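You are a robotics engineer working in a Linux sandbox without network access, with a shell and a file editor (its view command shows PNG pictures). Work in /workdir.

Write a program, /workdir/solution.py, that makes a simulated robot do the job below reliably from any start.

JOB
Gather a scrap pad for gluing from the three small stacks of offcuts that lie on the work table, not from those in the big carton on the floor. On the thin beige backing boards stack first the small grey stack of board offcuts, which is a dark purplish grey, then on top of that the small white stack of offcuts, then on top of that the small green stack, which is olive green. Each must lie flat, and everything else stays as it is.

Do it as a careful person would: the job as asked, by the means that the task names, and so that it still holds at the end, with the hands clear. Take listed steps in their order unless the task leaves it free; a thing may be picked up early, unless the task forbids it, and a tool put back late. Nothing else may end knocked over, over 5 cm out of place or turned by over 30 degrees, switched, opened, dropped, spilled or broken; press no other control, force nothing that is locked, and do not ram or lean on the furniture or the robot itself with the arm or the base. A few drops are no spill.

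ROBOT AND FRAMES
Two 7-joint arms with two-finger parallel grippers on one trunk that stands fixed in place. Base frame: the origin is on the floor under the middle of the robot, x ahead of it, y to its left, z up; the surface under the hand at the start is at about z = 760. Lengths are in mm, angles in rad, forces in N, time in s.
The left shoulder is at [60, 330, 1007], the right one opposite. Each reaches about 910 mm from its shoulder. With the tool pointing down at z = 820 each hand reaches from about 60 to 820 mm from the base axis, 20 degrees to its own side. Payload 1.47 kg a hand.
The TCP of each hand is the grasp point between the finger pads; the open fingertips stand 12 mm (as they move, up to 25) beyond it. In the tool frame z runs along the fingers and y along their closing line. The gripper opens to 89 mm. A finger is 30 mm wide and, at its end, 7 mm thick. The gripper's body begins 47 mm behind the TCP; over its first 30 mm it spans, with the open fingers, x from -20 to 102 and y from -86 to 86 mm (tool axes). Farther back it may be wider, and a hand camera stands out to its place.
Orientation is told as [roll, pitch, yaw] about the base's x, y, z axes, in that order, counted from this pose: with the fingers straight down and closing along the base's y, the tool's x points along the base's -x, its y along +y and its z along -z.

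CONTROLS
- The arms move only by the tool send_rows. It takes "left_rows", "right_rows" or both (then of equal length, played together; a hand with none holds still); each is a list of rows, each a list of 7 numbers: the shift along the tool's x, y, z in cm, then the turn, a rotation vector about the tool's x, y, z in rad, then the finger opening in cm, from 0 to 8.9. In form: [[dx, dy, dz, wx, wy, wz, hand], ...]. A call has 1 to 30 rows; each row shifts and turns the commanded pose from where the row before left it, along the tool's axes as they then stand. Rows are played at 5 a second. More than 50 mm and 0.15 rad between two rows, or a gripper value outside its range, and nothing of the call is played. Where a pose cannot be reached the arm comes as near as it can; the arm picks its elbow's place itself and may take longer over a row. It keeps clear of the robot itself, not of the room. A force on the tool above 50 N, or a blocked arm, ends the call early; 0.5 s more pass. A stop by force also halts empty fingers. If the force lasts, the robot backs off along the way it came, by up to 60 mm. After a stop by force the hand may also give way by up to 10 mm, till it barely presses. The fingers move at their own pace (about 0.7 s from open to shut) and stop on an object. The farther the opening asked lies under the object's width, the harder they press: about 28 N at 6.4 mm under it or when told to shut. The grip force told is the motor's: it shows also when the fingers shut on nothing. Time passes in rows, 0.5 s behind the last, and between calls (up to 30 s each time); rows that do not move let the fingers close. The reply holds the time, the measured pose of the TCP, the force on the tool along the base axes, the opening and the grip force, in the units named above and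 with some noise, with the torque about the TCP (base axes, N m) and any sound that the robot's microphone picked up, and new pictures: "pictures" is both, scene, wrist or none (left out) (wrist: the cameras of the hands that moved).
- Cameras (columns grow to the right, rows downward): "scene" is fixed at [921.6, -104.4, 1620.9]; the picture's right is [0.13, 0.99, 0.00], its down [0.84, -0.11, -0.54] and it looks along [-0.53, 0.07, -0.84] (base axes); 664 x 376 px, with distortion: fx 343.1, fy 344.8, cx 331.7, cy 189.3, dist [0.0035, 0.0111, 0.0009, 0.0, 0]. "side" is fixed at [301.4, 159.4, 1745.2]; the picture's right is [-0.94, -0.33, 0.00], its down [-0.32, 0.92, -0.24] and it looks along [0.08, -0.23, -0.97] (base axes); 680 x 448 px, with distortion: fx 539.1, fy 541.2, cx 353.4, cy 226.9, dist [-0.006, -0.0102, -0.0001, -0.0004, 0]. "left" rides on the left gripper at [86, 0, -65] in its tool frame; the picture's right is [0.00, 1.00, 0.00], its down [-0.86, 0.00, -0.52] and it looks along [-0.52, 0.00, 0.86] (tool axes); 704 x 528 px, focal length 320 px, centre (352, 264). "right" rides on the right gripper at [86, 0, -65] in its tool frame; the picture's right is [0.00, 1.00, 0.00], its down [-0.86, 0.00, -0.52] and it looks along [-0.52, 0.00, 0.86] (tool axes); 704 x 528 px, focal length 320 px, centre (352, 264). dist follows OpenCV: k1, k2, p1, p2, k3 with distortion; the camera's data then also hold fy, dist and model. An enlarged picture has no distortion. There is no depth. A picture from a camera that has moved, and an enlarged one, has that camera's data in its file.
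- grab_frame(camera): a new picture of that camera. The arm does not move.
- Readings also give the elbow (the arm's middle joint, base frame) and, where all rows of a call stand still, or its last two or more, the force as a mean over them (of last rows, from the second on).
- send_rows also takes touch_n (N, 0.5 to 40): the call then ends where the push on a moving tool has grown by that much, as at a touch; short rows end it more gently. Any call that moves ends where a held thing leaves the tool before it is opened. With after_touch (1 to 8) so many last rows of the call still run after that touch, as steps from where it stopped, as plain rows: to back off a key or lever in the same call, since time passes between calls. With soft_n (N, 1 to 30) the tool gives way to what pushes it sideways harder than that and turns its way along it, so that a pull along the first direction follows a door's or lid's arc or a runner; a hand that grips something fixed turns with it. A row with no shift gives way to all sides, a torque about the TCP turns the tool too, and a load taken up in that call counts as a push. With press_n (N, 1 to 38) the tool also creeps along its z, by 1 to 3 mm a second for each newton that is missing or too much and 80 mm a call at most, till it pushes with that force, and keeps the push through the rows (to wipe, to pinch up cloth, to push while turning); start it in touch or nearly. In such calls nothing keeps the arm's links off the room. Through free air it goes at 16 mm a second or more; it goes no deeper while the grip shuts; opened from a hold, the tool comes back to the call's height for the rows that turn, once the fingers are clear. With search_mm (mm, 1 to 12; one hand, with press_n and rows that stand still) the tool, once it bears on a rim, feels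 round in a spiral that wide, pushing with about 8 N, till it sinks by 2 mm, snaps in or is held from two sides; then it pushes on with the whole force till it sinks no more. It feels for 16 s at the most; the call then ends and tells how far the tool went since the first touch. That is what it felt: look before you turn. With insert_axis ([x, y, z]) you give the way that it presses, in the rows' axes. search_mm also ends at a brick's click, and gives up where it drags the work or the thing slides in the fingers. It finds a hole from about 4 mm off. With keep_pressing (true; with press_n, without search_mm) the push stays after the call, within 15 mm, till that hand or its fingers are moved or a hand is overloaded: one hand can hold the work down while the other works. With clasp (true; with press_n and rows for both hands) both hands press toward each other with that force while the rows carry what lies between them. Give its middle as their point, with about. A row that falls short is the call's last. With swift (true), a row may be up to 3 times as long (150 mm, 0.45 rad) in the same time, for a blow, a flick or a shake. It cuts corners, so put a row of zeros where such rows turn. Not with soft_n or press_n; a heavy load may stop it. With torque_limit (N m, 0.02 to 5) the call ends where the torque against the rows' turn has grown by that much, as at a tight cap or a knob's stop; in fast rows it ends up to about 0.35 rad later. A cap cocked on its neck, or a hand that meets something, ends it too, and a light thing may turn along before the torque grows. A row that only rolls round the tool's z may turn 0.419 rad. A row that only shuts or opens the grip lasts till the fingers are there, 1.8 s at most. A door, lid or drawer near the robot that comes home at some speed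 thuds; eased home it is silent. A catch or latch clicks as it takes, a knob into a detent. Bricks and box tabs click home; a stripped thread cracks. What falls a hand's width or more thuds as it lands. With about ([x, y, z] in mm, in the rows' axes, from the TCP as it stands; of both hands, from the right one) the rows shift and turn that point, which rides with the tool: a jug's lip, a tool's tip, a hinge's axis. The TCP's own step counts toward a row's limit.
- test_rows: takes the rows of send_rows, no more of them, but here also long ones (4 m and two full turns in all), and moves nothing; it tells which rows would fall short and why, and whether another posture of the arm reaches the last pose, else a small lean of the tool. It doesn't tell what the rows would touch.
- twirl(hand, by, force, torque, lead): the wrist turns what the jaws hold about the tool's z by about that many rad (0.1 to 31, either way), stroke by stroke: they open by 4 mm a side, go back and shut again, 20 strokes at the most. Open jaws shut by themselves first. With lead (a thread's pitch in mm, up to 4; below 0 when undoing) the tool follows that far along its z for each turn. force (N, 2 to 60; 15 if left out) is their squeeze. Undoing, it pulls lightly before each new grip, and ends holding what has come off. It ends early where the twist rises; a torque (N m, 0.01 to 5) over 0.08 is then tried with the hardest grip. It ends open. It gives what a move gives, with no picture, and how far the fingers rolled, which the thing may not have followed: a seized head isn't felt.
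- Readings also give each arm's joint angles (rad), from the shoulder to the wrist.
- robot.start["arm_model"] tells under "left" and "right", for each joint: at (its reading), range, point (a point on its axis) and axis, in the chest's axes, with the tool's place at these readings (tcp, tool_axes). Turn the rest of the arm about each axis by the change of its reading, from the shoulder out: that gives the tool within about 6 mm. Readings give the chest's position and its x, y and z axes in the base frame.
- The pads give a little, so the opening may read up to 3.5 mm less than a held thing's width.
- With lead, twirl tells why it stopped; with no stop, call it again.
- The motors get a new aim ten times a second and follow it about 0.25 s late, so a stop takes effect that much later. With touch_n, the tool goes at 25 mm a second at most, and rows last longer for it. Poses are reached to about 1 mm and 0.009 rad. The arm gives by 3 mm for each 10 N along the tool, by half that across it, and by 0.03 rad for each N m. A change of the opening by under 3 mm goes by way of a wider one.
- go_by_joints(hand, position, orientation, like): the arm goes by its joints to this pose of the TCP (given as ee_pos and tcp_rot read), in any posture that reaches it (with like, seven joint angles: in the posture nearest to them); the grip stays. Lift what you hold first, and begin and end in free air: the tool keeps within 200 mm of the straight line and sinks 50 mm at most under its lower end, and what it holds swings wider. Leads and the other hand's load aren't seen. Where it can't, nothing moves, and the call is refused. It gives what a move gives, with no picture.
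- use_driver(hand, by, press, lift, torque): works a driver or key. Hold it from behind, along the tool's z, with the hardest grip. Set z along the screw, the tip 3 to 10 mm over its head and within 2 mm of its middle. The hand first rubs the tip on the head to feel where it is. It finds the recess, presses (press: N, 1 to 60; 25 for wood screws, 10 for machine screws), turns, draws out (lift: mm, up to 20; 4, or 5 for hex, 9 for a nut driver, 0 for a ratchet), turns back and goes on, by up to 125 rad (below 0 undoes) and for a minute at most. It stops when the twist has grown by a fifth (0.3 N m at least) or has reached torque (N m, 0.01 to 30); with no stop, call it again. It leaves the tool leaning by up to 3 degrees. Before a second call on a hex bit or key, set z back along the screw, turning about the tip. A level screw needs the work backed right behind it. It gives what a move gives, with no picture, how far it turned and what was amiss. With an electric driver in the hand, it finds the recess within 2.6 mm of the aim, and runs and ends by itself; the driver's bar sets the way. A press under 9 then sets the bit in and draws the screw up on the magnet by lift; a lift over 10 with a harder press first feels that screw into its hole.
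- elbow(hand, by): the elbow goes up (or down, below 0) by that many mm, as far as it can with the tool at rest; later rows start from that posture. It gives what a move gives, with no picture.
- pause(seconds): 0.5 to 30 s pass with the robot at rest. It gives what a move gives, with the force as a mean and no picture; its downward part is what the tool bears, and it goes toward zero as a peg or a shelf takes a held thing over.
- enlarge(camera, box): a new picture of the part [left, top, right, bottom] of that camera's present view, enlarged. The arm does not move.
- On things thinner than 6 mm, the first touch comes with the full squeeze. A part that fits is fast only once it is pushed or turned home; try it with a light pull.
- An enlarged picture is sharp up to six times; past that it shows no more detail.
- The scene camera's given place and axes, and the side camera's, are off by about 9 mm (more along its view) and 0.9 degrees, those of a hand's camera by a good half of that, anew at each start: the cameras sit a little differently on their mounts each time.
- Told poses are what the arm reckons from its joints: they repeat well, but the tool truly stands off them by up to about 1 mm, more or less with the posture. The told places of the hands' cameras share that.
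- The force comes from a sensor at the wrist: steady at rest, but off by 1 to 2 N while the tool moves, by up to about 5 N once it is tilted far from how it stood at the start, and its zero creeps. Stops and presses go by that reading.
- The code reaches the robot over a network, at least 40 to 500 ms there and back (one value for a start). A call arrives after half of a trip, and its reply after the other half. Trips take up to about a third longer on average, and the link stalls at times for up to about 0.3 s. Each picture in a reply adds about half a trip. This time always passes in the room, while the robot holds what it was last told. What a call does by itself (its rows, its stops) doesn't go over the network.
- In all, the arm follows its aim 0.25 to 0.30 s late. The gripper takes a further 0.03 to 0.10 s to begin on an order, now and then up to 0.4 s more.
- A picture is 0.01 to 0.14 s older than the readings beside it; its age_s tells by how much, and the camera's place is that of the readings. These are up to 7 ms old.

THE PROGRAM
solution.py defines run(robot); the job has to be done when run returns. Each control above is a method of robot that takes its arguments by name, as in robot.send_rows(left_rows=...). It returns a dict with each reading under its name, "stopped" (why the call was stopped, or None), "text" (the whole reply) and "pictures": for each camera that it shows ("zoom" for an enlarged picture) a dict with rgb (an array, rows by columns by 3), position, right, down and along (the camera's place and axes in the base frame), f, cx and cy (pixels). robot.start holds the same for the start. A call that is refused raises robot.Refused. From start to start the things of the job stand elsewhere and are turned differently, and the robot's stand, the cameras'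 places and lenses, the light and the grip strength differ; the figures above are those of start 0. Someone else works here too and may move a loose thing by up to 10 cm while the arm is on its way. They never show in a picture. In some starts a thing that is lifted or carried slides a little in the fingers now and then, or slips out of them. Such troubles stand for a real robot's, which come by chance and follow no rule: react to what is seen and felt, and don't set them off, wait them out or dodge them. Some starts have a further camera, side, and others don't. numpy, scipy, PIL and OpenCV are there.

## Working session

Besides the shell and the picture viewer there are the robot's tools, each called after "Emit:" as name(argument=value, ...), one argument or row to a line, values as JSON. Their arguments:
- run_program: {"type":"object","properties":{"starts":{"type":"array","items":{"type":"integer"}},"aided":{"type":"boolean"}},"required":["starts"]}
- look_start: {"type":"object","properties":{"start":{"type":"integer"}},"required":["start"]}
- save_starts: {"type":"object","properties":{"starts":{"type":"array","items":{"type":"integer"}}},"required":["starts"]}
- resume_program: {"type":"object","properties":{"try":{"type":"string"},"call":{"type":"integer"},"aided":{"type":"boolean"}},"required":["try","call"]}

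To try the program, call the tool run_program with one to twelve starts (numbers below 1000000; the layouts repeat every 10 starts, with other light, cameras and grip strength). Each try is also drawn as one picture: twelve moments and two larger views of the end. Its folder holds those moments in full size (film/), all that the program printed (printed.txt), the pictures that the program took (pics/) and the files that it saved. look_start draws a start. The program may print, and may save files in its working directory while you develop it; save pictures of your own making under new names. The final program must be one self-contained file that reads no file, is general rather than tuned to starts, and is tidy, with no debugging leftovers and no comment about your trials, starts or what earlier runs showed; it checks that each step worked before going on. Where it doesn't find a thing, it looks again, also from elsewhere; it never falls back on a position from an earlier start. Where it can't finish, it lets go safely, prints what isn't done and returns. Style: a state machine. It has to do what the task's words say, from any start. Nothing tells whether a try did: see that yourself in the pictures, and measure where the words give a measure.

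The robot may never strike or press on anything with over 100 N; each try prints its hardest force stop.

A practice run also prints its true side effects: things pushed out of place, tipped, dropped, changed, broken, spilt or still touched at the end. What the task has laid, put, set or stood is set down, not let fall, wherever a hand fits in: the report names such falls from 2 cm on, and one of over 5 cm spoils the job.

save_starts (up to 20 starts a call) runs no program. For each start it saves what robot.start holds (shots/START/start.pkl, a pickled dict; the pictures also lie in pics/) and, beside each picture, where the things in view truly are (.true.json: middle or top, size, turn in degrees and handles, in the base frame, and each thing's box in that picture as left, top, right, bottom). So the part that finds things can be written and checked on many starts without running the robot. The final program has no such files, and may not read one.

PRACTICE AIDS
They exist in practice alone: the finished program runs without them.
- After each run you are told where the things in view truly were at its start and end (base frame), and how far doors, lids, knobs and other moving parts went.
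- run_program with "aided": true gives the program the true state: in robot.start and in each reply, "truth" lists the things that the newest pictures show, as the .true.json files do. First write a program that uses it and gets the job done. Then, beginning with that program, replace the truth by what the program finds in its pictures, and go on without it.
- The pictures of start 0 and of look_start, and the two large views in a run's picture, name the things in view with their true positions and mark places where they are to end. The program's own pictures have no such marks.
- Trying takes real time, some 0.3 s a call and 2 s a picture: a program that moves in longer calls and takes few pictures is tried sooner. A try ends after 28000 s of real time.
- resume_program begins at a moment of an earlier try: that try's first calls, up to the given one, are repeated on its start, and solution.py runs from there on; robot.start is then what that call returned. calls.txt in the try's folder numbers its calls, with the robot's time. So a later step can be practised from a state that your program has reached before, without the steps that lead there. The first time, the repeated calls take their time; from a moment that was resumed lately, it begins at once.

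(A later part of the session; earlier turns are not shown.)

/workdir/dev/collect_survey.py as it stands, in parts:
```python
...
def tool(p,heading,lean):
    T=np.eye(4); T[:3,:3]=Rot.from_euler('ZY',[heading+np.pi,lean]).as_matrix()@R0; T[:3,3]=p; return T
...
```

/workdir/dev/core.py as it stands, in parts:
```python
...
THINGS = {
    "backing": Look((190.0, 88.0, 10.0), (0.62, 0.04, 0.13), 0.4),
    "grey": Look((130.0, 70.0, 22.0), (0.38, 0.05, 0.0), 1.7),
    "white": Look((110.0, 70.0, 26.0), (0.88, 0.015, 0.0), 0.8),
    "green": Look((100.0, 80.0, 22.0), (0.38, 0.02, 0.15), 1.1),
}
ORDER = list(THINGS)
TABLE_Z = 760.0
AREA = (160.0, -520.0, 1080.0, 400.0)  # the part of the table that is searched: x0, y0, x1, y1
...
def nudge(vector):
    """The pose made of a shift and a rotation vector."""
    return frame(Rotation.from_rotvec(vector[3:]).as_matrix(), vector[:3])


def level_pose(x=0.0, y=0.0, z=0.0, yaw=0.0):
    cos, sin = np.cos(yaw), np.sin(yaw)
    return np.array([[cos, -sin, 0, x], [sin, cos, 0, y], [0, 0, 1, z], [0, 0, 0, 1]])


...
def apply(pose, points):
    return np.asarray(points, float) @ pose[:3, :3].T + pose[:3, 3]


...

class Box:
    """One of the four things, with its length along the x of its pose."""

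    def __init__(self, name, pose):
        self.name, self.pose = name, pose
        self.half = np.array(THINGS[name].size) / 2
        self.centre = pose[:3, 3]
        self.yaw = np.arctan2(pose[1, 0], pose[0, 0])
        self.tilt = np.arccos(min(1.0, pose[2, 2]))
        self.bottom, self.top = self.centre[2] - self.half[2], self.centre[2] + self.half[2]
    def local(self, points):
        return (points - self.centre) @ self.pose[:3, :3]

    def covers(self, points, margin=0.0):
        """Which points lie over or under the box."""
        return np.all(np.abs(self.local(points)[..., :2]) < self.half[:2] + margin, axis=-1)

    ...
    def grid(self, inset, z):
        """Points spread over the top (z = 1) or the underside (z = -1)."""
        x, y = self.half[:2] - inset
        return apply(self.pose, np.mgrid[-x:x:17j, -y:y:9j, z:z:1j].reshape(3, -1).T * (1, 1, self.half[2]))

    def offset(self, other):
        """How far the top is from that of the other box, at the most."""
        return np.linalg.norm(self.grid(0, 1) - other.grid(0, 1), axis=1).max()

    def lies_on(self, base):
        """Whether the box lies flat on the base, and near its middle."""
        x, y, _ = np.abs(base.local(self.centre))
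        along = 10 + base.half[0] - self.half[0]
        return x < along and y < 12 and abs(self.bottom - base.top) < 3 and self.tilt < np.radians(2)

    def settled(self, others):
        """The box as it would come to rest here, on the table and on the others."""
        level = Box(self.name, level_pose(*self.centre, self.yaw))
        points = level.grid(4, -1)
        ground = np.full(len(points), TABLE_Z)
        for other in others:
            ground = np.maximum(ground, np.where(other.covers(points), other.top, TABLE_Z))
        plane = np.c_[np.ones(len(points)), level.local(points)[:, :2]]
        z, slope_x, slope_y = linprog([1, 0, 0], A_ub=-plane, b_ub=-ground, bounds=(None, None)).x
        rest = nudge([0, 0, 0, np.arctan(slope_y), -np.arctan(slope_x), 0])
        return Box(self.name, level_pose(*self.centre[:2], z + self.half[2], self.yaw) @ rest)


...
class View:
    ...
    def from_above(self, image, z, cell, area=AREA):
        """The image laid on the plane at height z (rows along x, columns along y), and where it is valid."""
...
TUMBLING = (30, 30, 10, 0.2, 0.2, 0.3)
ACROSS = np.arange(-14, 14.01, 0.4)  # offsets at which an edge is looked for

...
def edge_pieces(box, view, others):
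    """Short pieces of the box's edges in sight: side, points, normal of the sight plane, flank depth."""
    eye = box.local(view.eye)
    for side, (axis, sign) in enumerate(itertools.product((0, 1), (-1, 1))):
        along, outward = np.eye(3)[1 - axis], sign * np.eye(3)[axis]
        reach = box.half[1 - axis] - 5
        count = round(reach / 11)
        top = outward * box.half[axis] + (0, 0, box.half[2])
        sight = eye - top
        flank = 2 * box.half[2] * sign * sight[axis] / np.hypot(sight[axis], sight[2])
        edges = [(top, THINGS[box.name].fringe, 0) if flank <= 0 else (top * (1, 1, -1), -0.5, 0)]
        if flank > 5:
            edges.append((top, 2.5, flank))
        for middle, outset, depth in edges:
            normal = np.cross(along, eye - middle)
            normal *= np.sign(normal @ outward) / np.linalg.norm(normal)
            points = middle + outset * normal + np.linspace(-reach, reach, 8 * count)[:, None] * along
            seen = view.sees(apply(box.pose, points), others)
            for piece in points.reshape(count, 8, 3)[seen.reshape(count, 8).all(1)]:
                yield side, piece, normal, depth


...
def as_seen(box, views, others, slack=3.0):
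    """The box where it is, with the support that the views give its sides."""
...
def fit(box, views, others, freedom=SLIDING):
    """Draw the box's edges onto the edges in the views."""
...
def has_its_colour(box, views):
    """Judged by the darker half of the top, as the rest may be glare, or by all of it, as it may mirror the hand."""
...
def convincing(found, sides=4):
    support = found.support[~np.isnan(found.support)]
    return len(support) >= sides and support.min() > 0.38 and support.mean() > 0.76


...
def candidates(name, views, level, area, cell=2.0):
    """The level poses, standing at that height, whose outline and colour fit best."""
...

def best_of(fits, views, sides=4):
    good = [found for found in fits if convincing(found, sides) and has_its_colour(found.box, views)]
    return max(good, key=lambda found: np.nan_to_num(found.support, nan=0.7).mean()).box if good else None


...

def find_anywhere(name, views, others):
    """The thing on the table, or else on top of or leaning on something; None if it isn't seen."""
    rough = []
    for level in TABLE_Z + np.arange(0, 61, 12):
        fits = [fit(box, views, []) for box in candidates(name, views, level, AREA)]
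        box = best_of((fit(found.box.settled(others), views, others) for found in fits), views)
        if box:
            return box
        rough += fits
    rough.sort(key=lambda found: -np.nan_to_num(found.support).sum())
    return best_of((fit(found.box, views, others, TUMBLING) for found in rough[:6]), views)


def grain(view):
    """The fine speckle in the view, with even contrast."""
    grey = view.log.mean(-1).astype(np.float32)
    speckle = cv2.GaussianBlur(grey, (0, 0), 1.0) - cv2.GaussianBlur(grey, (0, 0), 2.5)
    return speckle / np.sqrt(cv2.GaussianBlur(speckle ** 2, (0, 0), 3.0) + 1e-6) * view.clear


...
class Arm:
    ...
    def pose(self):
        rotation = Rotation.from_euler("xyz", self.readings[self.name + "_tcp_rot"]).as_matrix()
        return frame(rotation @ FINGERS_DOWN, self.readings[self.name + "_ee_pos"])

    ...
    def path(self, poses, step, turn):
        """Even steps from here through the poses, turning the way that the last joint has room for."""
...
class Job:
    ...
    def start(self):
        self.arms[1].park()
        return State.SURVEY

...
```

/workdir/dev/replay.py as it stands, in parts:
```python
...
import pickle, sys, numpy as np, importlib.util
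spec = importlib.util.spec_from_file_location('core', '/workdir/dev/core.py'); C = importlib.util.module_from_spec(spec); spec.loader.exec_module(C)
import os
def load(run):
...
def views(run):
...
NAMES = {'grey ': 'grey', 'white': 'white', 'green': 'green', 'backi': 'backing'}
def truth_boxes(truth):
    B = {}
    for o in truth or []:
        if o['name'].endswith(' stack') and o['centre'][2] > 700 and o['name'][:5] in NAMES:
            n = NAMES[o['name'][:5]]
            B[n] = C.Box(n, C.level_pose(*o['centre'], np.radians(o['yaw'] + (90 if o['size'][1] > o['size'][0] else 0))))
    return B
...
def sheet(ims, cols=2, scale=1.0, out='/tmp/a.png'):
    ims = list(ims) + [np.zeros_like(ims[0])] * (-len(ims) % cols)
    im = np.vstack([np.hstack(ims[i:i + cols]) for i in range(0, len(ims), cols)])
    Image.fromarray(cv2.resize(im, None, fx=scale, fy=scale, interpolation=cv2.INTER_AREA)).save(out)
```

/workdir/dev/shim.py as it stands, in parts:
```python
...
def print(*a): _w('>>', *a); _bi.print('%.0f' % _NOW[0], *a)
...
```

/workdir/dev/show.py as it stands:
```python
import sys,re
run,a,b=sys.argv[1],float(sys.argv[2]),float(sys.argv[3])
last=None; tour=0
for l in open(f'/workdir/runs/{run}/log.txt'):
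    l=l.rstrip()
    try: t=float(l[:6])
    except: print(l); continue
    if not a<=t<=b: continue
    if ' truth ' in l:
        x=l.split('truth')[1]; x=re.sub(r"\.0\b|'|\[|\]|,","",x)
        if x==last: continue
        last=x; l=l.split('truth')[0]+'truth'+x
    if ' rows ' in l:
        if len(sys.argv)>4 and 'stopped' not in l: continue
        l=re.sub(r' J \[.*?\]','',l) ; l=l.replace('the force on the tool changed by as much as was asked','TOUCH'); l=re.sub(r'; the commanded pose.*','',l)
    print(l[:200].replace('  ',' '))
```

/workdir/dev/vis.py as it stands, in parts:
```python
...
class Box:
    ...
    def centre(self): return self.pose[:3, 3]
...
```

View /workdir/runs/009_start101/film.png

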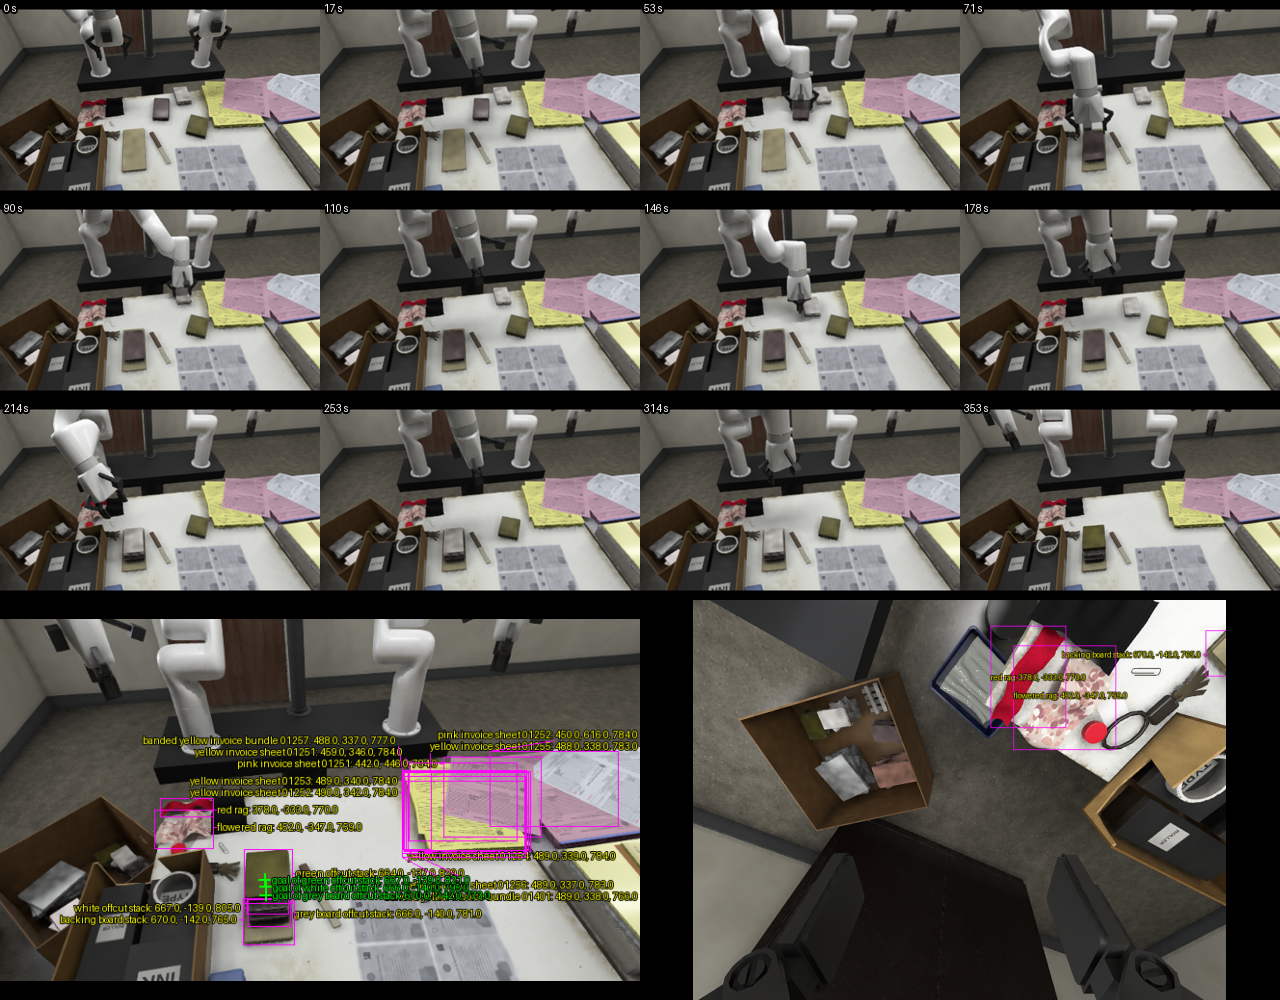

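```bash
cd /workdir; python3 dev/show.py 008_start40 400 545 x | head -90
```

```text
 402.5 #203 truth (grey 665 -176 781 -9 0) (backi 665 -176 765 -99 0) (white 660 -175 805 172 0) (green 417 -7 771 0 0)
 402.5 #203  seen green(416.4 -4.5 771.0 y89.8 t0.0) [nan 1. 1. 1.]
 406.0 #206 == grasp -> State.CARRY 14.8s
 412.3 #207 FAULT drop goal -62 5
 414.9 #209 >> The green stack slipped out of the fingers.
 418.6 #211 joints [516.2, -80.3, 1007.3] [0.5, 0.1, 0.0, 1.8, -0.0, 1.2, 0.0]
 424.1 #213 truth (grey 665 -176 781 -9 0) (backi 665 -176 765 -99 0) (white 660 -175 805 172 0) (green 579 -158 804 -98 47)
 442.3 #223 == survey -> State.PLAN 49.9s
 442.3 #223   backing(665.6 -174.8 765.0 y171.1 t0.0) grey(660.1 -174.1 781.0 y-7.7 t0.0) white(660.4 -173.7 805.0 y-7.7 t0.0) green(580.5 -156.6 808.4 y171.1 t35.8)
 450.4 #224 joints [516.5, -80.8, 1006.6] [0.6, 0.1, -0.1, 1.7, 0.0, 1.2, -0.0]
 450.4 #225 test every row is in reach
 450.4 #225 == make_plan -> State.APPROACH 11.8s
 450.4 #225   plan right cost 0.3 lean 20 shift 0 green(580.5 -156.6 808.4 y-8.9 t35.8) green(660.4 -173.7 829.0 y-7.7 t0.0) stretch 322 473
 455.5 #227  fit 1 green(579.1 -157.0 807.4 y-9.5 t35.8) [0.21 1.  1.  1. ] moved [-1.6 -0.6 0. ]
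 455.5 #227  fit 1 green(587.5 -149.9 808.4 y80.4 t0.0) [1.  0.74 1.  1. ] moved [ 7.3 -0.3 -0. ]
 455.5 #227  fit 1 green(585.9 -158.6 808.4 y82.5 t0.0) [0.38 0.81 1.  1. ] moved [ 0.9 -13.9 -0. ]
 455.5 #227  fit 1 green(587.5 -150.0 808.4 y80.3 t0.0) [1.  0.73 1.  1. ] moved [ -2.6 -10.5 -0. ]
 455.5 #227  fit 1 green(587.4 -151.7 808.4 y79.5 t0.0) [0.93 0.67 1.  1. ] moved [-1.4 14.9 -0. ]
 455.5 #227 >> The green stack is not where it was.
 455.5 #227 == approach -> State.PLAN 7.3s
 461.5 #229 joints [516.5, -80.6, 1007.1] [0.4, 0.2, 0.1, 1.7, -0.0, 1.3, 0.0]
 461.5 #230 test every row is in reach
 461.5 #230 == make_plan -> State.APPROACH 9.4s
 461.5 #230   plan right cost 21.0 lean 40 shift 24 green(587.5 -149.9 808.4 y80.4 t0.0) green(660.4 -173.7 829.0 y-7.7 t0.0) stretch 432 436
 466.5 #232  fit 1 green(585.4 -163.6 808.4 y82.0 t0.0) [nan 1. 1. 1.] moved [-13.9 -0.2 -0. ]
 466.5 #232 >> The green stack is not where it was.
 466.5 #232 == approach -> State.PLAN 6.8s
 471.7 #234 joints [516.3, -81.3, 1007.3] [0.5, 0.1, -0.0, 1.8, 0.0, 1.2, 0.0]
 471.7 #235 test every row is in reach
 471.7 #235 == make_plan -> State.APPROACH 7.0s
 471.7 #235   plan right cost 32.6 lean 40 shift 24 green(585.4 -163.6 808.4 y82.0 t0.0) green(660.4 -173.7 829.0 y-7.7 t0.0) stretch 433 436
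 476.7 #237  fit 1 green(584.8 -166.2 808.4 y80.7 t0.0) [0.63 1.  1.  0.86] moved [-2.6 0.3 -0. ]
 481.0 #239  fit 1 green(588.0 -165.3 808.4 y81.3 t0.0) [nan 1. 1. 1.] moved [ 1.4 -2.9 -0. ]
 481.0 #239 == approach -> State.GRASP 14.8s
 485.4 #241 rows r 11 T [592.3, -141.8, 836.7] w 89.3 0.3 F [-0.9, 0.8, 1.4] stopped in row 7 (right hand): TOUCH
 485.4 #241 >> The fingers met something on the way down to the green stack.
 485.4 #241 == grasp -> State.PLAN 6.1s
 490.5 #243 joints [516.3, -80.3, 1006.9] [0.5, 0.1, -0.1, 1.7, 0.0, 1.2, -0.0]
 490.5 #244 test every row is in reach
 490.5 #244 == make_plan -> State.APPROACH 9.4s
 490.5 #244   plan right cost 33.1 lean 55 shift -24 green(588.0 -165.3 808.4 y81.3 t0.0) green(660.4 -173.7 829.0 y-7.7 t0.0) stretch 423 371
 495.9 #246 truth (grey 665 -176 781 -9 0) (backi 665 -176 765 -99 0) (white 661 -175 805 172 0) (green 579 -158 804 -98 47)
 495.9 #246  fit 1 green(586.5 -154.2 808.4 y83.4 t0.0) [0.72 0.55 1.  1. ] moved [10.7 3.2 -0. ]
 495.9 #246 >> The green stack is not where it was.
 495.9 #246 == approach -> State.PLAN 6.7s
 501.5 #248 joints [516.5, -80.2, 1007.3] [0.5, 0.2, -0.0, 1.7, 0.0, 1.3, -0.0]
 501.5 #249 test every row is in reach
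 501.5 #249 == make_plan -> State.APPROACH 8.0s
 501.5 #249   plan right cost 27.5 lean 55 shift 24 green(586.5 -154.2 808.4 y83.4 t0.0) green(660.4 -173.7 829.0 y-7.7 t0.0) stretch 433 413
 506.9 #251  fit 1 green(586.3 -166.8 808.4 y84.9 t0.0) [nan 1. 1. 1.] moved [-12.5 -1.3 -0. ]
 506.9 #251 >> The green stack is not where it was.
 506.9 #251 == approach -> State.PLAN 7.9s
 512.4 #253 joints [516.3, -80.6, 1006.9] [0.6, 0.1, -0.1, 1.8, 0.0, 1.2, -0.0]
 512.4 #254 test every row is in reach
 512.4 #254 == make_plan -> State.APPROACH 7.8s
 512.4 #254   plan right cost 33.5 lean 40 shift 24 green(586.3 -166.8 808.4 y-95.1 t0.0) green(660.4 -173.7 829.0 y-7.7 t0.0) stretch 545 436
 519.2 #256  fit 1 green(585.4 -161.6 808.4 y-97.1 t0.0) [1.  0.81 0.97 1. ] moved [-5.1 -1.4 -0. ]
 523.6 #258  fit 1 green(589.3 -157.3 808.4 y-100.5 t0.0) [nan 1. 1. 1.] moved [-4.7 3.4 -0. ]
 523.6 #258 == approach -> State.GRASP 14.8s
 527.9 #260 rows r 11 T [585.4, -181.1, 836.6] w 88.7 0.2 F [-1.6, 0.5, 1.5] stopped in row 7 (right hand): TOUCH
 527.9 #260 >> The fingers met something on the way down to the green stack.
 527.9 #260 == grasp -> State.PLAN 3.9s
 533.5 #262 joints [516.3, -80.3, 1006.8] [0.4, 0.2, 0.1, 1.7, -0.0, 1.3, 0.0]
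 533.5 #263 test every row is in reach
 533.5 #263 == make_plan -> State.APPROACH 8.2s
 533.5 #263   plan right cost 32.3 lean 30 shift 24 green(589.3 -157.3 808.4 y79.5 t0.0) green(660.4 -173.7 829.0 y-7.7 t0.0) stretch 442 462
 538.4 #265  fit 1 green(586.1 -162.0 808.4 y82.2 t0.0) [0.53 1.  1.  0.91] moved [-5.2 2.4 -0. ]
 542.8 #267  fit 1 green(588.7 -162.3 808.4 y81.9 t0.0) [nan 1. 1. 1.] moved [ 0.1 -2.7 -0. ]
 542.8 #267 == approach -> State.GRASP 12.4s
```

```bash
cd /workdir; python3 dev/show.py 008_start43 0 2000 x | grep -E "FAULT|truth|survey|backing\(|>>" | tail -40
cat > /tmp/v.py <<'E'
import sys; sys.path.insert(0,'/workdir/dev')
from replay import *
import glob,json
for s in range(10):
    st=pickle.load(open(f'/workdir/shots/{s}/start.pkl','rb'))
    T={}
    for f in glob.glob(f'/workdir/shots/{s}/pics/*.true.json'):
        d=json.load(open(f)); d=d if isinstance(d,list) else d.get('things',d)
        try: T.update(truth_boxes(d))
        except Exception as e: print(f,e,str(d)[:200]); break
    if 'backing' in T:
        b=T['backing']; 
        if np.cos(b.yaw)<0: b=C.Box('backing',b.pose@C.HALF_TURN)
        print(s,np.round(b.centre[:2]),round(np.degrees(b.yaw)),{n:np.round(b.local(x.centre)[:2]).tolist() for n,x in T.items() if n!='backing'})
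E
python3 /tmp/v.py
```

```text
 165.2 #80   green(549.4 87.4 771.0 y29.9 t0.0) white(361.7 37.1 773.0 y79.0 t0.0) backing(746.4 -146.1 765.0 y171.2 t0.0) grey(747.2 -145.7 781.0 y-8.5 t0.0)
 165.2 #80 >> The grey stack lies on the pad.
 184.3 #92 truth (grey 746 -146 781 171 0) (backi 747 -146 765 81 0) (white 362 36 773 79 0) (green 549 87 771 -60 0)
 190.1 #93 FAULT drop goal -10 44
 192.4 #95 >> The white stack slipped out of the fingers.
 201.4 #99 truth (grey 746 -146 781 171 0) (backi 747 -146 765 81 0) (white 744 -84 792 -2 30) (green 549 87 771 -60 0)
 218.5 #109 == survey -> State.PLAN 44.3s
 218.5 #109   green(549.3 87.1 771.0 y29.9 t0.0) backing(746.4 -146.9 765.0 y171.2 t0.0) grey(744.5 -147.8 781.0 y-8.6 t0.0) white(746.5 -85.4 792.0 y-2.2 t30.5)
 244.5 #123 truth (grey 746 -146 781 171 0) (backi 747 -146 765 81 0) (white 744 -85 792 -3 30) (green 549 87 771 -60 0)
 248.1 #125 truth (grey 746 -146 781 171 0) (backi 747 -146 765 81 0) (white 709 -143 819 -9 4) (green 549 87 771 -60 0)
 248.1 #125  seen backing(746.4 -146.9 765.0 y171.2 t0.0) [0.97 nan 1.  1. ]
 251.2 #127 truth (grey 746 -146 781 171 0) (backi 747 -146 765 81 0) (white 742 -148 820 -9 5) (green 549 87 771 -60 0)
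 256.6 #130 truth (grey 746 -146 781 171 0) (backi 747 -146 765 81 0) (white 744 -148 809 -9 4) (green 549 87 771 -60 0)
 256.6 #130  seen backing(746.4 -146.9 765.0 y171.2 t0.0) [0.71 nan 1.  1. ]
 262.5 #135 truth (grey 746 -146 781 171 0) (backi 747 -146 765 81 0) (white 743 -148 805 -8 0) (green 549 87 771 -60 0)
 265.9 #137  fit 2 backing(747.0 -146.1 765.0 y171.3 t0.0) [0.98 1.  1.  1. ] moved [-0.4 -1. -0. ]
 265.9 #137   green(549.3 87.1 771.0 y29.9 t0.0) backing(746.4 -146.9 765.0 y171.2 t0.0) grey(744.5 -147.8 781.0 y-8.6 t0.0) white(745.3 -147.8 805.0 y-8.5 t0.0)
 265.9 #137 >> The white stack lies on the pad.
 288.8 #152 >> The green stack slipped out of the fingers.
 300.7 #158 truth (grey 746 -146 781 171 0) (backi 747 -146 765 81 0) (white 743 -148 805 -8 0) (green 551 88 771 -61 0)
 317.8 #168 == survey -> State.PLAN 59.5s
 317.8 #168   backing(746.5 -146.2 765.0 y171.1 t0.0) grey(743.5 -147.5 781.0 y-9.0 t0.0) white(744.3 -147.5 805.0 y-8.9 t0.0) green(551.0 88.7 771.0 y29.2 t0.0)
 343.4 #181 FAULT drop goal 0 44
 345.7 #183 >> The green stack slipped out of the fingers.
 354.9 #187 truth (grey 746 -146 781 171 0) (backi 747 -146 765 81 0) (white 743 -148 805 -8 0) (green 750 -95 802 -93 74)
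 372.0 #197 >> The green stack was not found.
 372.0 #197 == survey -> State.SURVEY 59.2s
 372.0 #197   backing(746.4 -147.1 765.0 y171.2 t0.0) grey(742.9 -149.6 781.0 y-8.3 t0.0) white(743.7 -149.6 805.0 y-8.2 t0.0)
 407.8 #210 >> The green stack was not found.
 407.8 #210 == survey -> State.SURVEY 60.6s
 407.8 #210   backing(746.5 -148.0 765.0 y170.7 t0.0) grey(743.4 -148.7 781.0 y-7.7 t0.0) white(744.1 -148.7 805.0 y-7.6 t0.0)
 450.4 #224 >> The green stack was not found.
 450.4 #224 == survey -> State.SURVEY 75.7s
 450.4 #224   backing(746.9 -148.7 765.0 y171.2 t0.0) grey(742.6 -154.1 781.0 y-10.9 t0.0) white(743.4 -154.1 805.0 y-10.8 t0.0)
 495.0 #238 >> The green stack was not found.
 495.0 #238 == survey -> State.SURVEY 63.7s
 495.0 #238   backing(746.6 -147.8 765.0 y170.7 t0.0) grey(743.2 -148.5 781.0 y-7.4 t0.0) white(744.0 -148.5 805.0 y-7.3 t0.0)
 495.0 #238 == survey -> State.LEAVE 0.0s
 495.0 #238   backing(746.6 -147.8 765.0 y170.7 t0.0) grey(743.2 -148.5 781.0 y-7.4 t0.0) white(744.0 -148.5 805.0 y-7.3 t0.0)
 509.9 #239 >> Not done: the green stack is not on the pad.
0 [ 665. -176.] -9 {'grey': [-201.0, -64.0], 'white': [-371.0, 232.0], 'green': [-271.0, 128.0]}
1 [ 670. -142.] -2 {'grey': [-205.0, 134.0], 'white': [-285.0, 253.0], 'green': [-79.0, 283.0]}
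2 [874. -69.] 17 {'grey': [-407.0, 132.0], 'white': [-458.0, 325.0], 'green': [-304.0, 318.0]}
3 [ 747. -146.] -9 {'grey': [-392.0, -39.0], 'white': [-410.0, 119.0], 'green': [-232.0, 199.0]}
4 [ 778. -136.] -4 {'grey': [-324.0, -67.0], 'white': [-386.0, 120.0], 'green': [-219.0, 203.0]}
5 [ 715. -176.] -9 {'grey': [-235.0, -31.0], 'white': [-401.0, 159.0], 'green': [-261.0, 192.0]}
6 [ 665. -176.] -9 {'grey': [-326.0, -38.0], 'white': [-380.0, 225.0], 'green': [-184.0, 223.0]}
7 [ 733. -208.] -8 {'grey': [-296.0, -80.0], 'white': [-445.0, 184.0], 'green': [-256.0, 140.0]}
8 [ 818. -196.] 6 {'grey': [-446.0, 41.0], 'white': [-421.0, 263.0], 'green': [-284.0, 275.0]}
9 [ 771. -185.] -85 {'grey': [-69.0, -403.0], 'white': [-219.0, -400.0], 'green': [-94.0, -269.0]}
```

```bash
cd /workdir; cat > /tmp/m.py <<'E'
import sys; sys.path.insert(0,'/workdir/dev')
from replay import *
ims=[]
for run in ['005_start30','005_start31','006_start32','006_start33','007_start38','007_start39']:
    V=views(run); T=[V[k] for k in sorted(V)[:6]]
    L=[];M=[]
    for v in T:
        im,seen=v.from_above(v.rgb,760,2.0); L.append(np.where(seen[...,None]>0,im,np.nan))
    im=np.nan_to_num(np.nanmedian(L,0)).astype(np.uint8).copy()
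    B={}
    for v in T: B.update(truth_boxes(v.truth))
    b=B['backing']
    px=lambda p:(int((p[1]-C.AREA[1])/2),int((p[0]-C.AREA[0])/2))
    for n in ('white','green'):
        p=b.local(B[n].centre); e=np.sign(p[0]); Lx=125
        pts=[p,(e*max(Lx,abs(p[0])),p[1],0),(e*Lx,0,0),(0,0,0)] if abs(p[0])<Lx else [p,(e*Lx,0,0),(0,0,0)]
        q=[px(C.apply(b.pose,x)) for x in pts]
        cv2.polylines(im,[np.array(q)],False,(255,0,0),1)
    ims.append(im[::-1,::-1].copy())
sheet(ims,3)
E
python3 /tmp/m.py 2>&1 | tail -3
```

```text
/tmp/m.py:9: RuntimeWarning: All-NaN slice encountered
  im=np.nan_to_num(np.nanmedian(L,0)).astype(np.uint8).copy()
```

View /tmp/a.png

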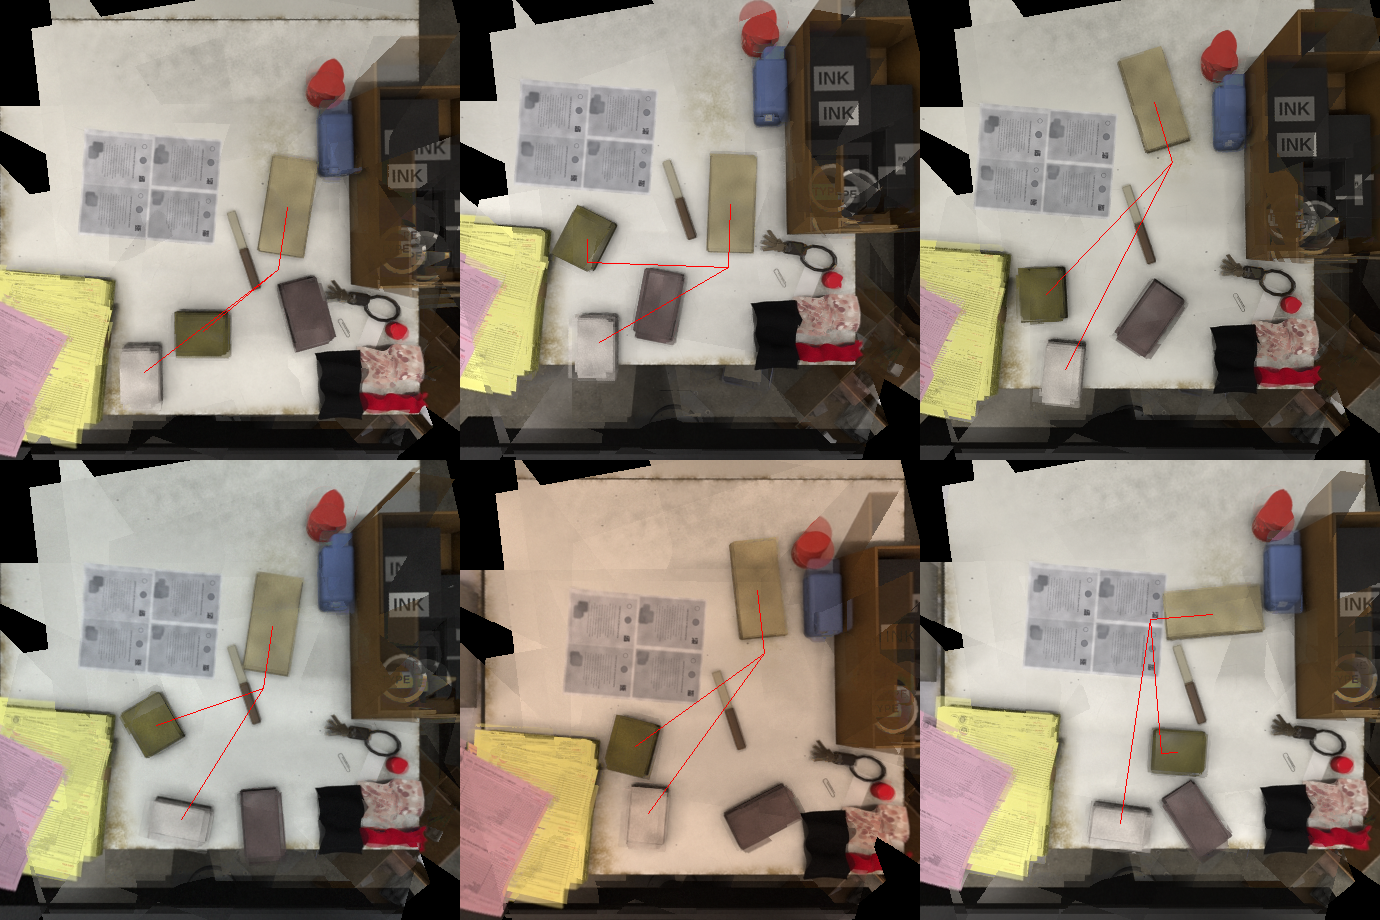

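```bash
cd /workdir; python3 - <<'E'
s=open('dev/core.py').read()
old=s[s.index('def find_anywhere'):s.index('def grain(view)')]
new='''def leaning_on(base, name):
    """Poses in which the thing stands on the table with one end and leans on an end of the base."""
    length, _, height = THINGS[name].size
    for end, tilt, shift in itertools.product((0, np.pi), np.radians(np.arange(20, 81, 10)), range(-45, 46, 15)):
        run = min((base.top - TABLE_Z) / np.tan(tilt), length * np.cos(tilt))
        foot = base.pose @ level_pose(yaw=end) @ level_pose(base.half[0] + run, shift, TABLE_Z - base.centre[2])
        yield Box(name, foot @ nudge([0, 0, 0, 0, tilt, 0]) @ level_pose(-length / 2, 0, height / 2))


def find_anywhere(name, views, others):
    """The thing on the table, or else on top of or leaning on something; None if it isn't seen."""
    rough = []
    for level in TABLE_Z + np.arange(0, 61, 12):
        fits = [fit(box, views, []) for box in candidates(name, views, level, AREA)]
        resting = [fit(found.box.settled(others), views, others) for found in fits]
        box = best_of(resting, views)
        if box and box.tilt < STEEP:
            return box
        rough += fits + resting
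    if others:
        highest = max(others, key=lambda other: other.top)
        rough += [fit(box, views, others, TUMBLING) for box in leaning_on(highest, name)]
    rough.sort(key=lambda found: -np.nan_to_num(found.support).sum())
    return best_of((fit(found.box, views, others, TUMBLING) for found in rough[:8]), views)


'''
s=s.replace(old,new)
s=s.replace('''ACROSS = np.arange''','''STEEP = np.radians(15)  # beyond this tilt, the way a box rests has to be seen rather than reckoned
ACROSS = np.arange''')
open('dev/core.py','w').write(s)
E
cat > /tmp/l.py <<'E'
import sys,time; sys.path.insert(0,'/workdir/dev')
from replay import *
def b(b): return 'None' if b is None else '%s(%.1f %.1f %.1f y%.1f t%.1f)' % (b.name, *b.centre, np.degrees(b.yaw), np.degrees(b.tilt))
def tours(run):
    start,log,_=load(run); V=views(run); ks=sorted(V); out=[]
    for i in range(len(ks)-5):
        if ks[i+5]-ks[i]<=12 and all(V[k].tool[2,3]>990 for k in ks[i:i+6]) and (not out or ks[i]>out[-1][-1]): out.append(ks[i:i+6])
    return V,out
if __name__=='__main__':
  for run in sys.argv[1:]:
    V,TT=tours(run)
    for ks in TT:
        T=[V[k] for k in ks]; tr={}
        for v in T:
            for o in v.truth or []:
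                if o['name'].endswith(' stack') and o['centre'][2]>700 and o['name'][:5] in NAMES: tr[NAMES[o['name'][:5]]]=o
        B=truth_boxes(list(tr.values()))
        for n,o in tr.items():
            if o['tilt']>3:
                t=time.time(); r=C.find_anywhere(n,T,[x for m,x in B.items() if m!=n])
                print(run,ks[0],n,o['centre'],o['yaw'],o['tilt'],'->',b(r),None if r is None else np.round(C.as_seen(r,T,[x for m,x in B.items() if m!=n]).support,2),'%.0fs'%(time.time()-t))
E
cp /tmp/l.py dev/lean.py; python3 dev/lean.py 008_start40 008_start43
```

```text
008_start40 66 grey [664.0, -125.0, 780.0] -3.0 7 -> grey(662.3 -125.0 779.6 y-3.0 t12.7) [1.   1.   0.99 1.  ] 2s
008_start40 123 white [355.0, 6.0, 789.0] -174.0 17 -> white(354.7 5.8 788.8 y5.6 t18.0) [0.95 1.   1.   0.87] 19s
008_start40 154 white [578.0, -162.0, 796.0] 171.0 26 -> white(576.8 -161.3 793.6 y171.8 t25.8) [1.   0.76 0.99 0.98] 20s
008_start40 213 green [579.0, -158.0, 804.0] -98.0 47 -> green(580.8 -157.1 805.3 y170.8 t47.8) [1. 1. 1. 1.] 16s
008_start43 99 white [744.0, -84.0, 792.0] -2.0 30 -> white(744.4 -86.0 781.1 y-3.3 t10.4) [0.9  0.41 0.99 0.79] 7s
008_start43 187 green [750.0, -95.0, 802.0] -93.0 74 -> green(689.3 -127.7 767.9 y-0.2 t99.6) [0.87 0.99 0.76 0.82] 12s
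008_start43 200 green [750.0, -95.0, 802.0] -93.0 74 -> green(698.1 -131.0 767.1 y-34.9 t106.0) [0.9  1.   0.91 0.78] 11s
008_start43 214 green [750.0, -95.0, 802.0] -93.0 74 -> green(688.7 -118.8 769.6 y28.1 t101.3) [0.84 0.68 0.64 1.  ] 12s
008_start43 228 green [750.0, -95.0, 802.0] -93.0 74 -> green(693.2 -139.2 767.5 y1.7 t107.1) [1.   1.   1.   0.74] 11s
```

```bash
cd /workdir; grep -n "STEEP\|def leaning_on" dev/core.py; diff <(cat dev/core_v2.py) solution.py && echo "solution.py is the clean v2"; sed -n '/^def leaning_on/,/^def grain/p' dev/core.py
```

```text
267:STEEP = np.radians(15)  # beyond this tilt, the way a box rests has to be seen rather than reckoned
436:def leaning_on(base, name):
452:        if box and box.tilt < STEEP:
solution.py is the clean v2
def leaning_on(base, name):
    """Poses in which the thing stands on the table with one end and leans on an end of the base."""
    length, _, height = THINGS[name].size
    for end, tilt, shift in itertools.product((0, np.pi), np.radians(np.arange(20, 81, 10)), range(-45, 46, 15)):
        run = min((base.top - TABLE_Z) / np.tan(tilt), length * np.cos(tilt))
        foot = base.pose @ level_pose(yaw=end) @ level_pose(base.half[0] + run, shift, TABLE_Z - base.centre[2])
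        yield Box(name, foot @ nudge([0, 0, 0, 0, tilt, 0]) @ level_pose(-length / 2, 0, height / 2))


def find_anywhere(name, views, others):
    """The thing on the table, or else on top of or leaning on something; None if it isn't seen."""
    rough = []
    for level in TABLE_Z + np.arange(0, 61, 12):
        fits = [fit(box, views, []) for box in candidates(name, views, level, AREA)]
        resting = [fit(found.box.settled(others), views, others) for found in fits]
        box = best_of(resting, views)
        if box and box.tilt < STEEP:
            return box
        rough += fits + resting
    if others:
        highest = max(others, key=lambda other: other.top)
        rough += [fit(box, views, others, TUMBLING) for box in leaning_on(highest, name)]
    rough.sort(key=lambda found: -np.nan_to_num(found.support).sum())
    return best_of((fit(found.box, views, others, TUMBLING) for found in rough[:8]), views)


def grain(view):
```

```bash
cd /workdir; python3 - <<'E'
s=open('dev/core.py').read()
old=s[s.index('def leaning_on'):s.index('def grain(view)')]
new='''def leaning_on(base, name):
    """Poses in which the thing stands on the table with one edge and leans on the base."""
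    half = np.array(THINGS[name].size) / 2
    for quarter, tilt, shift in itertools.product(range(4), np.radians(np.arange(20, 81, 10)), range(-45, 46, 15)):
        turn, axis = quarter * np.pi / 2, quarter % 2
        run = min((base.top - TABLE_Z) / np.tan(tilt), 2 * half[axis] * np.cos(tilt))
        foot = base.pose @ level_pose(yaw=turn) @ level_pose(base.half[axis] + run, shift, TABLE_Z - base.centre[2])
        yield Box(name, foot @ nudge([0, 0, 0, 0, tilt, 0]) @ level_pose(-half[axis], 0, half[2], turn))


def find_anywhere(name, views, others):
    """The thing on the table, or else on top of or leaning on something; None if it isn't seen."""
    guesses = []
    for level in TABLE_Z + np.arange(0, 61, 12):
        fits = [fit(box, views, []) for box in candidates(name, views, level, AREA)]
        resting = [fit(found.box.settled(others), views, others) for found in fits]
        flat = best_of((found for found in resting if found.box.tilt < 0.01 and found.support.min() > 0.6), views)
        if flat:
            return flat
        guesses += fits + resting
    if others:
        leaning = leaning_on(max(others, key=lambda other: other.top), name)
        guesses += [fit(box, views, others, TUMBLING) for box in leaning if has_its_colour(box, views)]
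    guesses = sorted((found for found in guesses if found.box.clear_of(others)), key=total_support)[-12:]
    fits = [fit(found.box, views, others, TUMBLING) for found in guesses]
    box = best_of((found for found in fits if found.box.clear_of(others)), views)
    return box and box.at_rest(others)


'''
s=s.replace(old,new)
s=s.replace('''STEEP = np.radians(15)  # beyond this tilt, the way a box rests has to be seen rather than reckoned
''','')
s=s.replace('''def best_of(fits, views, sides=4):
    good = [found for found in fits if convincing(found, sides) and has_its_colour(found.box, views)]
    return max(good, key=lambda found: np.nan_to_num(found.support, nan=0.7).mean()).box if good else None
''','''def total_support(found):
    return np.nan_to_num(found.support, nan=0.7).sum()


def best_of(fits, views, sides=4):
    good = [found for found in fits if convincing(found, sides) and has_its_colour(found.box, views)]
    return max(good, key=total_support).box if good else None
''')
s=s.replace('''    def settled(self, others):
''','''    def ground_under(self, points, others):
        return np.max([np.where(other.covers(points), other.top, TABLE_Z) for other in others]
                      + [np.full(len(points), TABLE_Z)], axis=0)

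    def clear_of(self, others):
        """Whether the box is the right way up and sinks neither into the table nor into what is under it."""
        points = self.grid(6, -1)
        lower = [other for other in others if other.centre[2] < self.centre[2] + 10]
        return self.tilt < np.radians(85) and np.all(points[:, 2] > ground_under(points, lower) - 8)

    def at_rest(self, others):
        """The box as it would settle, if that is about how it is seen; else as it is seen."""
        settled = self.settled(others)
        return settled if settled.offset(self) < 5 else self

    def settled(self, others):
''')
s=s.replace('''    def ground_under(self, points, others):
        return np.max([np.where(other.covers(points), other.top, TABLE_Z) for other in others]
                      + [np.full(len(points), TABLE_Z)], axis=0)

''','')
s=s.replace('''class Box:
''','''def ground_under(points, boxes):
    """The height of the table or of the highest box at each point."""
    ground = np.full(len(points), TABLE_Z)
    for box in boxes:
        ground = np.maximum(ground, np.where(box.covers(points), box.top, TABLE_Z))
    return ground


class Box:
''')
s=s.replace('''        ground = np.full(len(points), TABLE_Z)
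        for other in others:
            ground = np.maximum(ground, np.where(other.covers(points), other.top, TABLE_Z))
        plane =''','''        ground = ground_under(points, others)
        plane =''')
s=s.replace('''top = outward * box.half[axis] + (0, 0, box.half[2])''','''top = outward * box.half[axis] + (0, 0, np.copysign(box.half[2], eye[2]))''')
open('dev/core.py','w').write(s)
E
python3 dev/lean.py 008_start40 008_start43
```

```text
008_start40 66 grey [664.0, -125.0, 780.0] -3.0 7 -> grey(661.5 -124.7 781.0 y-2.4 t0.0) [1.   0.99 0.99 1.  ] 7s
008_start40 123 white [355.0, 6.0, 789.0] -174.0 17 -> white(353.8 5.3 795.0 y7.6 t0.0) [0.74 1.   0.9  0.7 ] 7s
008_start40 154 white [578.0, -162.0, 796.0] 171.0 26 -> white(576.8 -161.3 794.3 y-8.1 t22.7) [0.73 1.   0.98 0.99] 22s
008_start40 213 green [579.0, -158.0, 804.0] -98.0 47 -> green(580.8 -157.0 805.3 y170.9 t47.9) [1. 1. 1. 1.] 13s
008_start43 99 white [744.0, -84.0, 792.0] -2.0 30 -> white(745.4 -85.6 793.1 y-2.7 t31.5) [1.   0.91 0.98 0.77] 22s
008_start43 187 green [750.0, -95.0, 802.0] -93.0 74 -> green(751.2 -95.8 800.4 y173.8 t74.6) [1.   0.98 1.   1.  ] 11s
008_start43 200 green [750.0, -95.0, 802.0] -93.0 74 -> None None 8s
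008_start43 214 green [750.0, -95.0, 802.0] -93.0 74 -> green(751.2 -95.0 802.0 y173.7 t74.0) [0.94 1.   1.   1.  ] 11s
008_start43 228 green [750.0, -95.0, 802.0] -93.0 74 -> green(754.0 -96.0 800.1 y173.6 t73.9) [1. 1. 1. 1.] 9s
```

```bash
cd /workdir; python3 - <<'E'
s=open('dev/core.py').read()
old=s[s.index('def find_anywhere'):s.index('def grain(view)')]
new='''def find_anywhere(name, views, others):
    """The thing on the table, or else on top of or leaning on something; None if it isn't seen."""
    guesses = [fit(box, views, others) for box in candidates(name, views, TABLE_Z, AREA)]
    box = best_of((found for found in guesses if found.support.min() > 0.6), views)
    if box and box.clear_of(others):
        return box
    for level in TABLE_Z + np.arange(12, 61, 12):
        guesses += [fit(box, views, []) for box in candidates(name, views, level, AREA)]
    guesses += [fit(found.box.settled(others), views, others) for found in guesses]
    if others:
        leaning = leaning_on(max(others, key=lambda other: other.top), name)
        guesses += [fit(box, views, others, TUMBLING) for box in leaning if has_its_colour(box, views)]
    guesses = sorted((found for found in guesses if found.box.clear_of(others)), key=total_support)[-12:]
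    fits = [fit(found.box, views, others, TUMBLING) for found in guesses]
    box = best_of((found for found in fits if found.box.clear_of(others)), views)
    return box and box.at_rest(others)


'''
s=s.replace(old,new)
open('dev/core.py','w').write(s)
E
cat > dev/regress.py <<'E'
import sys,time,glob,os; sys.path.insert(0,'/workdir/dev')
os.environ['OMP_NUM_THREADS']='1'
from lean import *
from multiprocessing import Pool
def one(run):
    out=[]
    try: V,TT=tours(run)
    except Exception as e: return ['%s %r'%(run,e)]
    for ks in TT:
        T=[V[k] for k in ks]; tr={}
        for v in T:
            for o in v.truth or []:
                if o['name'].endswith(' stack') and o['centre'][2]>700 and o['name'][:5] in NAMES: tr[NAMES[o['name'][:5]]]=o
        B=truth_boxes(list(tr.values()))
        if 'backing' not in B: continue
        pad=['backing']
        for n in C.ORDER[1:]:
            if n in B and tr[n]['tilt']<2 and B[n].lies_on(B[pad[-1]]): pad.append(n)
            else: break
        for n,o in tr.items():
            if n in pad and len(pad)>1: continue
            oth=[x for m,x in B.items() if m!=n and tr[m]['tilt']<2 and n!='backing']
            t=time.time(); r=C.find_anywhere(n,T,oth); t=time.time()-t
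            e=99 if r is None else np.linalg.norm(r.centre-o['centre']); et=99 if r is None else abs(np.degrees(r.tilt)-o['tilt'])
            out.append((e>3 or et>2 or t>4 or o['tilt']>2,'%s %d %s %s y%s t%s -> %s err %.1f %.0fs'%(run,ks[0],n,o['centre'],o['yaw'],o['tilt'],b(r),e,t)))
    return out
runs=sys.argv[1:] or [os.path.basename(os.path.dirname(f)) for f in sorted(glob.glob('/workdir/runs/*/log.pkl')) if not '/003_' in f and not '/002_' in f]
cv2.setNumThreads(1)
with Pool(os.cpu_count()) as p: R=sum(p.map(one,runs,1),[])
print(len(R),'finds')
for r in R:
    if isinstance(r,str): print(r)
    elif r[0]: print(r[1])
E
nproc; time python3 dev/regress.py
```

```text
2
167 finds
004_start30 108 white [335.0, 111.0, 773.0] y-179.0 t0 -> white(331.7 110.5 773.0 y2.3 t0.0) err 3.4 1s
004_start30 128 white [335.0, 111.0, 773.0] y-179.0 t0 -> white(332.0 110.3 773.0 y2.5 t0.0) err 3.1 1s
004_start30 148 white [335.0, 111.0, 773.0] y-179.0 t0 -> white(331.7 110.0 773.0 y2.3 t0.0) err 3.4 1s
004_start30 168 white [335.0, 111.0, 773.0] y-179.0 t0 -> white(331.9 110.1 773.0 y2.2 t0.0) err 3.2 1s
004_start30 188 white [335.0, 111.0, 773.0] y-179.0 t0 -> white(331.8 110.2 773.0 y2.3 t0.0) err 3.3 1s
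004_start30 228 white [335.0, 111.0, 773.0] y-179.0 t0 -> white(331.8 110.0 773.0 y2.0 t0.0) err 3.3 1s
004_start30 248 white [335.0, 111.0, 773.0] y-179.0 t0 -> white(331.9 110.1 773.0 y2.2 t0.0) err 3.2 1s
005_start30 32 grey [564.0, -184.0, 781.0] y0.0 t8 -> grey(562.4 -183.2 779.9 y0.6 t8.3) err 2.1 13s
005_start30 32 backing [665.0, -176.0, 765.0] y-99.0 t0 -> backing(664.2 -175.0 765.0 y170.8 t0.0) err 1.3 12s
005_start31 3 grey [470.0, -1.0, 771.0] y169.0 t0 -> grey(471.9 -3.7 771.0 y169.1 t0.0) err 3.3 1s
007_start39 4 grey [363.0, -151.0, 771.0] y-147.0 t0 -> grey(366.1 -149.8 771.0 y32.8 t0.0) err 3.3 1s
008_start40 35 grey [578.0, -99.0, 780.0] y-21.0 t2 -> grey(577.0 -98.3 780.2 y159.9 t1.6) err 1.2 14s
008_start40 66 grey [664.0, -125.0, 780.0] y-3.0 t7 -> grey(661.5 -124.9 781.1 y-2.7 t8.8) err 2.8 14s
008_start40 66 backing [665.0, -176.0, 765.0] y-99.0 t0 -> None err 99.0 11s
008_start40 123 white [355.0, 6.0, 789.0] y-174.0 t17 -> white(354.6 5.7 788.8 y5.5 t18.0) err 0.5 25s
008_start40 123 green [417.0, -7.0, 771.0] y0.0 t0 -> green(418.0 -7.1 770.6 y89.9 t6.3) err 1.0 10s
008_start40 154 white [578.0, -162.0, 796.0] y171.0 t26 -> white(576.8 -161.3 794.3 y171.9 t22.7) err 2.2 26s
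008_start40 213 green [579.0, -158.0, 804.0] y-98.0 t47 -> green(580.8 -157.0 805.3 y170.9 t47.9) err 2.4 14s
008_start43 42 grey [346.0, 80.0, 797.0] y-158.0 t0 -> grey(347.0 81.6 797.0 y22.5 t0.0) err 1.9 22s
008_start43 42 white [361.0, 36.0, 773.0] y79.0 t0 -> None err 99.0 14s
008_start43 99 white [744.0, -84.0, 792.0] y-2.0 t30 -> white(745.4 -85.6 793.1 y-2.7 t31.5) err 2.4 24s
008_start43 187 green [750.0, -95.0, 802.0] y-93.0 t74 -> green(751.2 -95.8 800.4 y173.8 t74.6) err 2.2 12s
008_start43 200 green [750.0, -95.0, 802.0] y-93.0 t74 -> None err 99.0 10s
008_start43 214 green [750.0, -95.0, 802.0] y-93.0 t74 -> green(751.2 -95.0 802.0 y173.7 t74.0) err 1.2 14s
008_start43 228 green [750.0, -95.0, 802.0] y-93.0 t74 -> green(754.0 -96.0 800.1 y173.6 t73.9) err 4.6 11s
real	3m54.978s
user	7m33.627s
sys	0m5.635s
```

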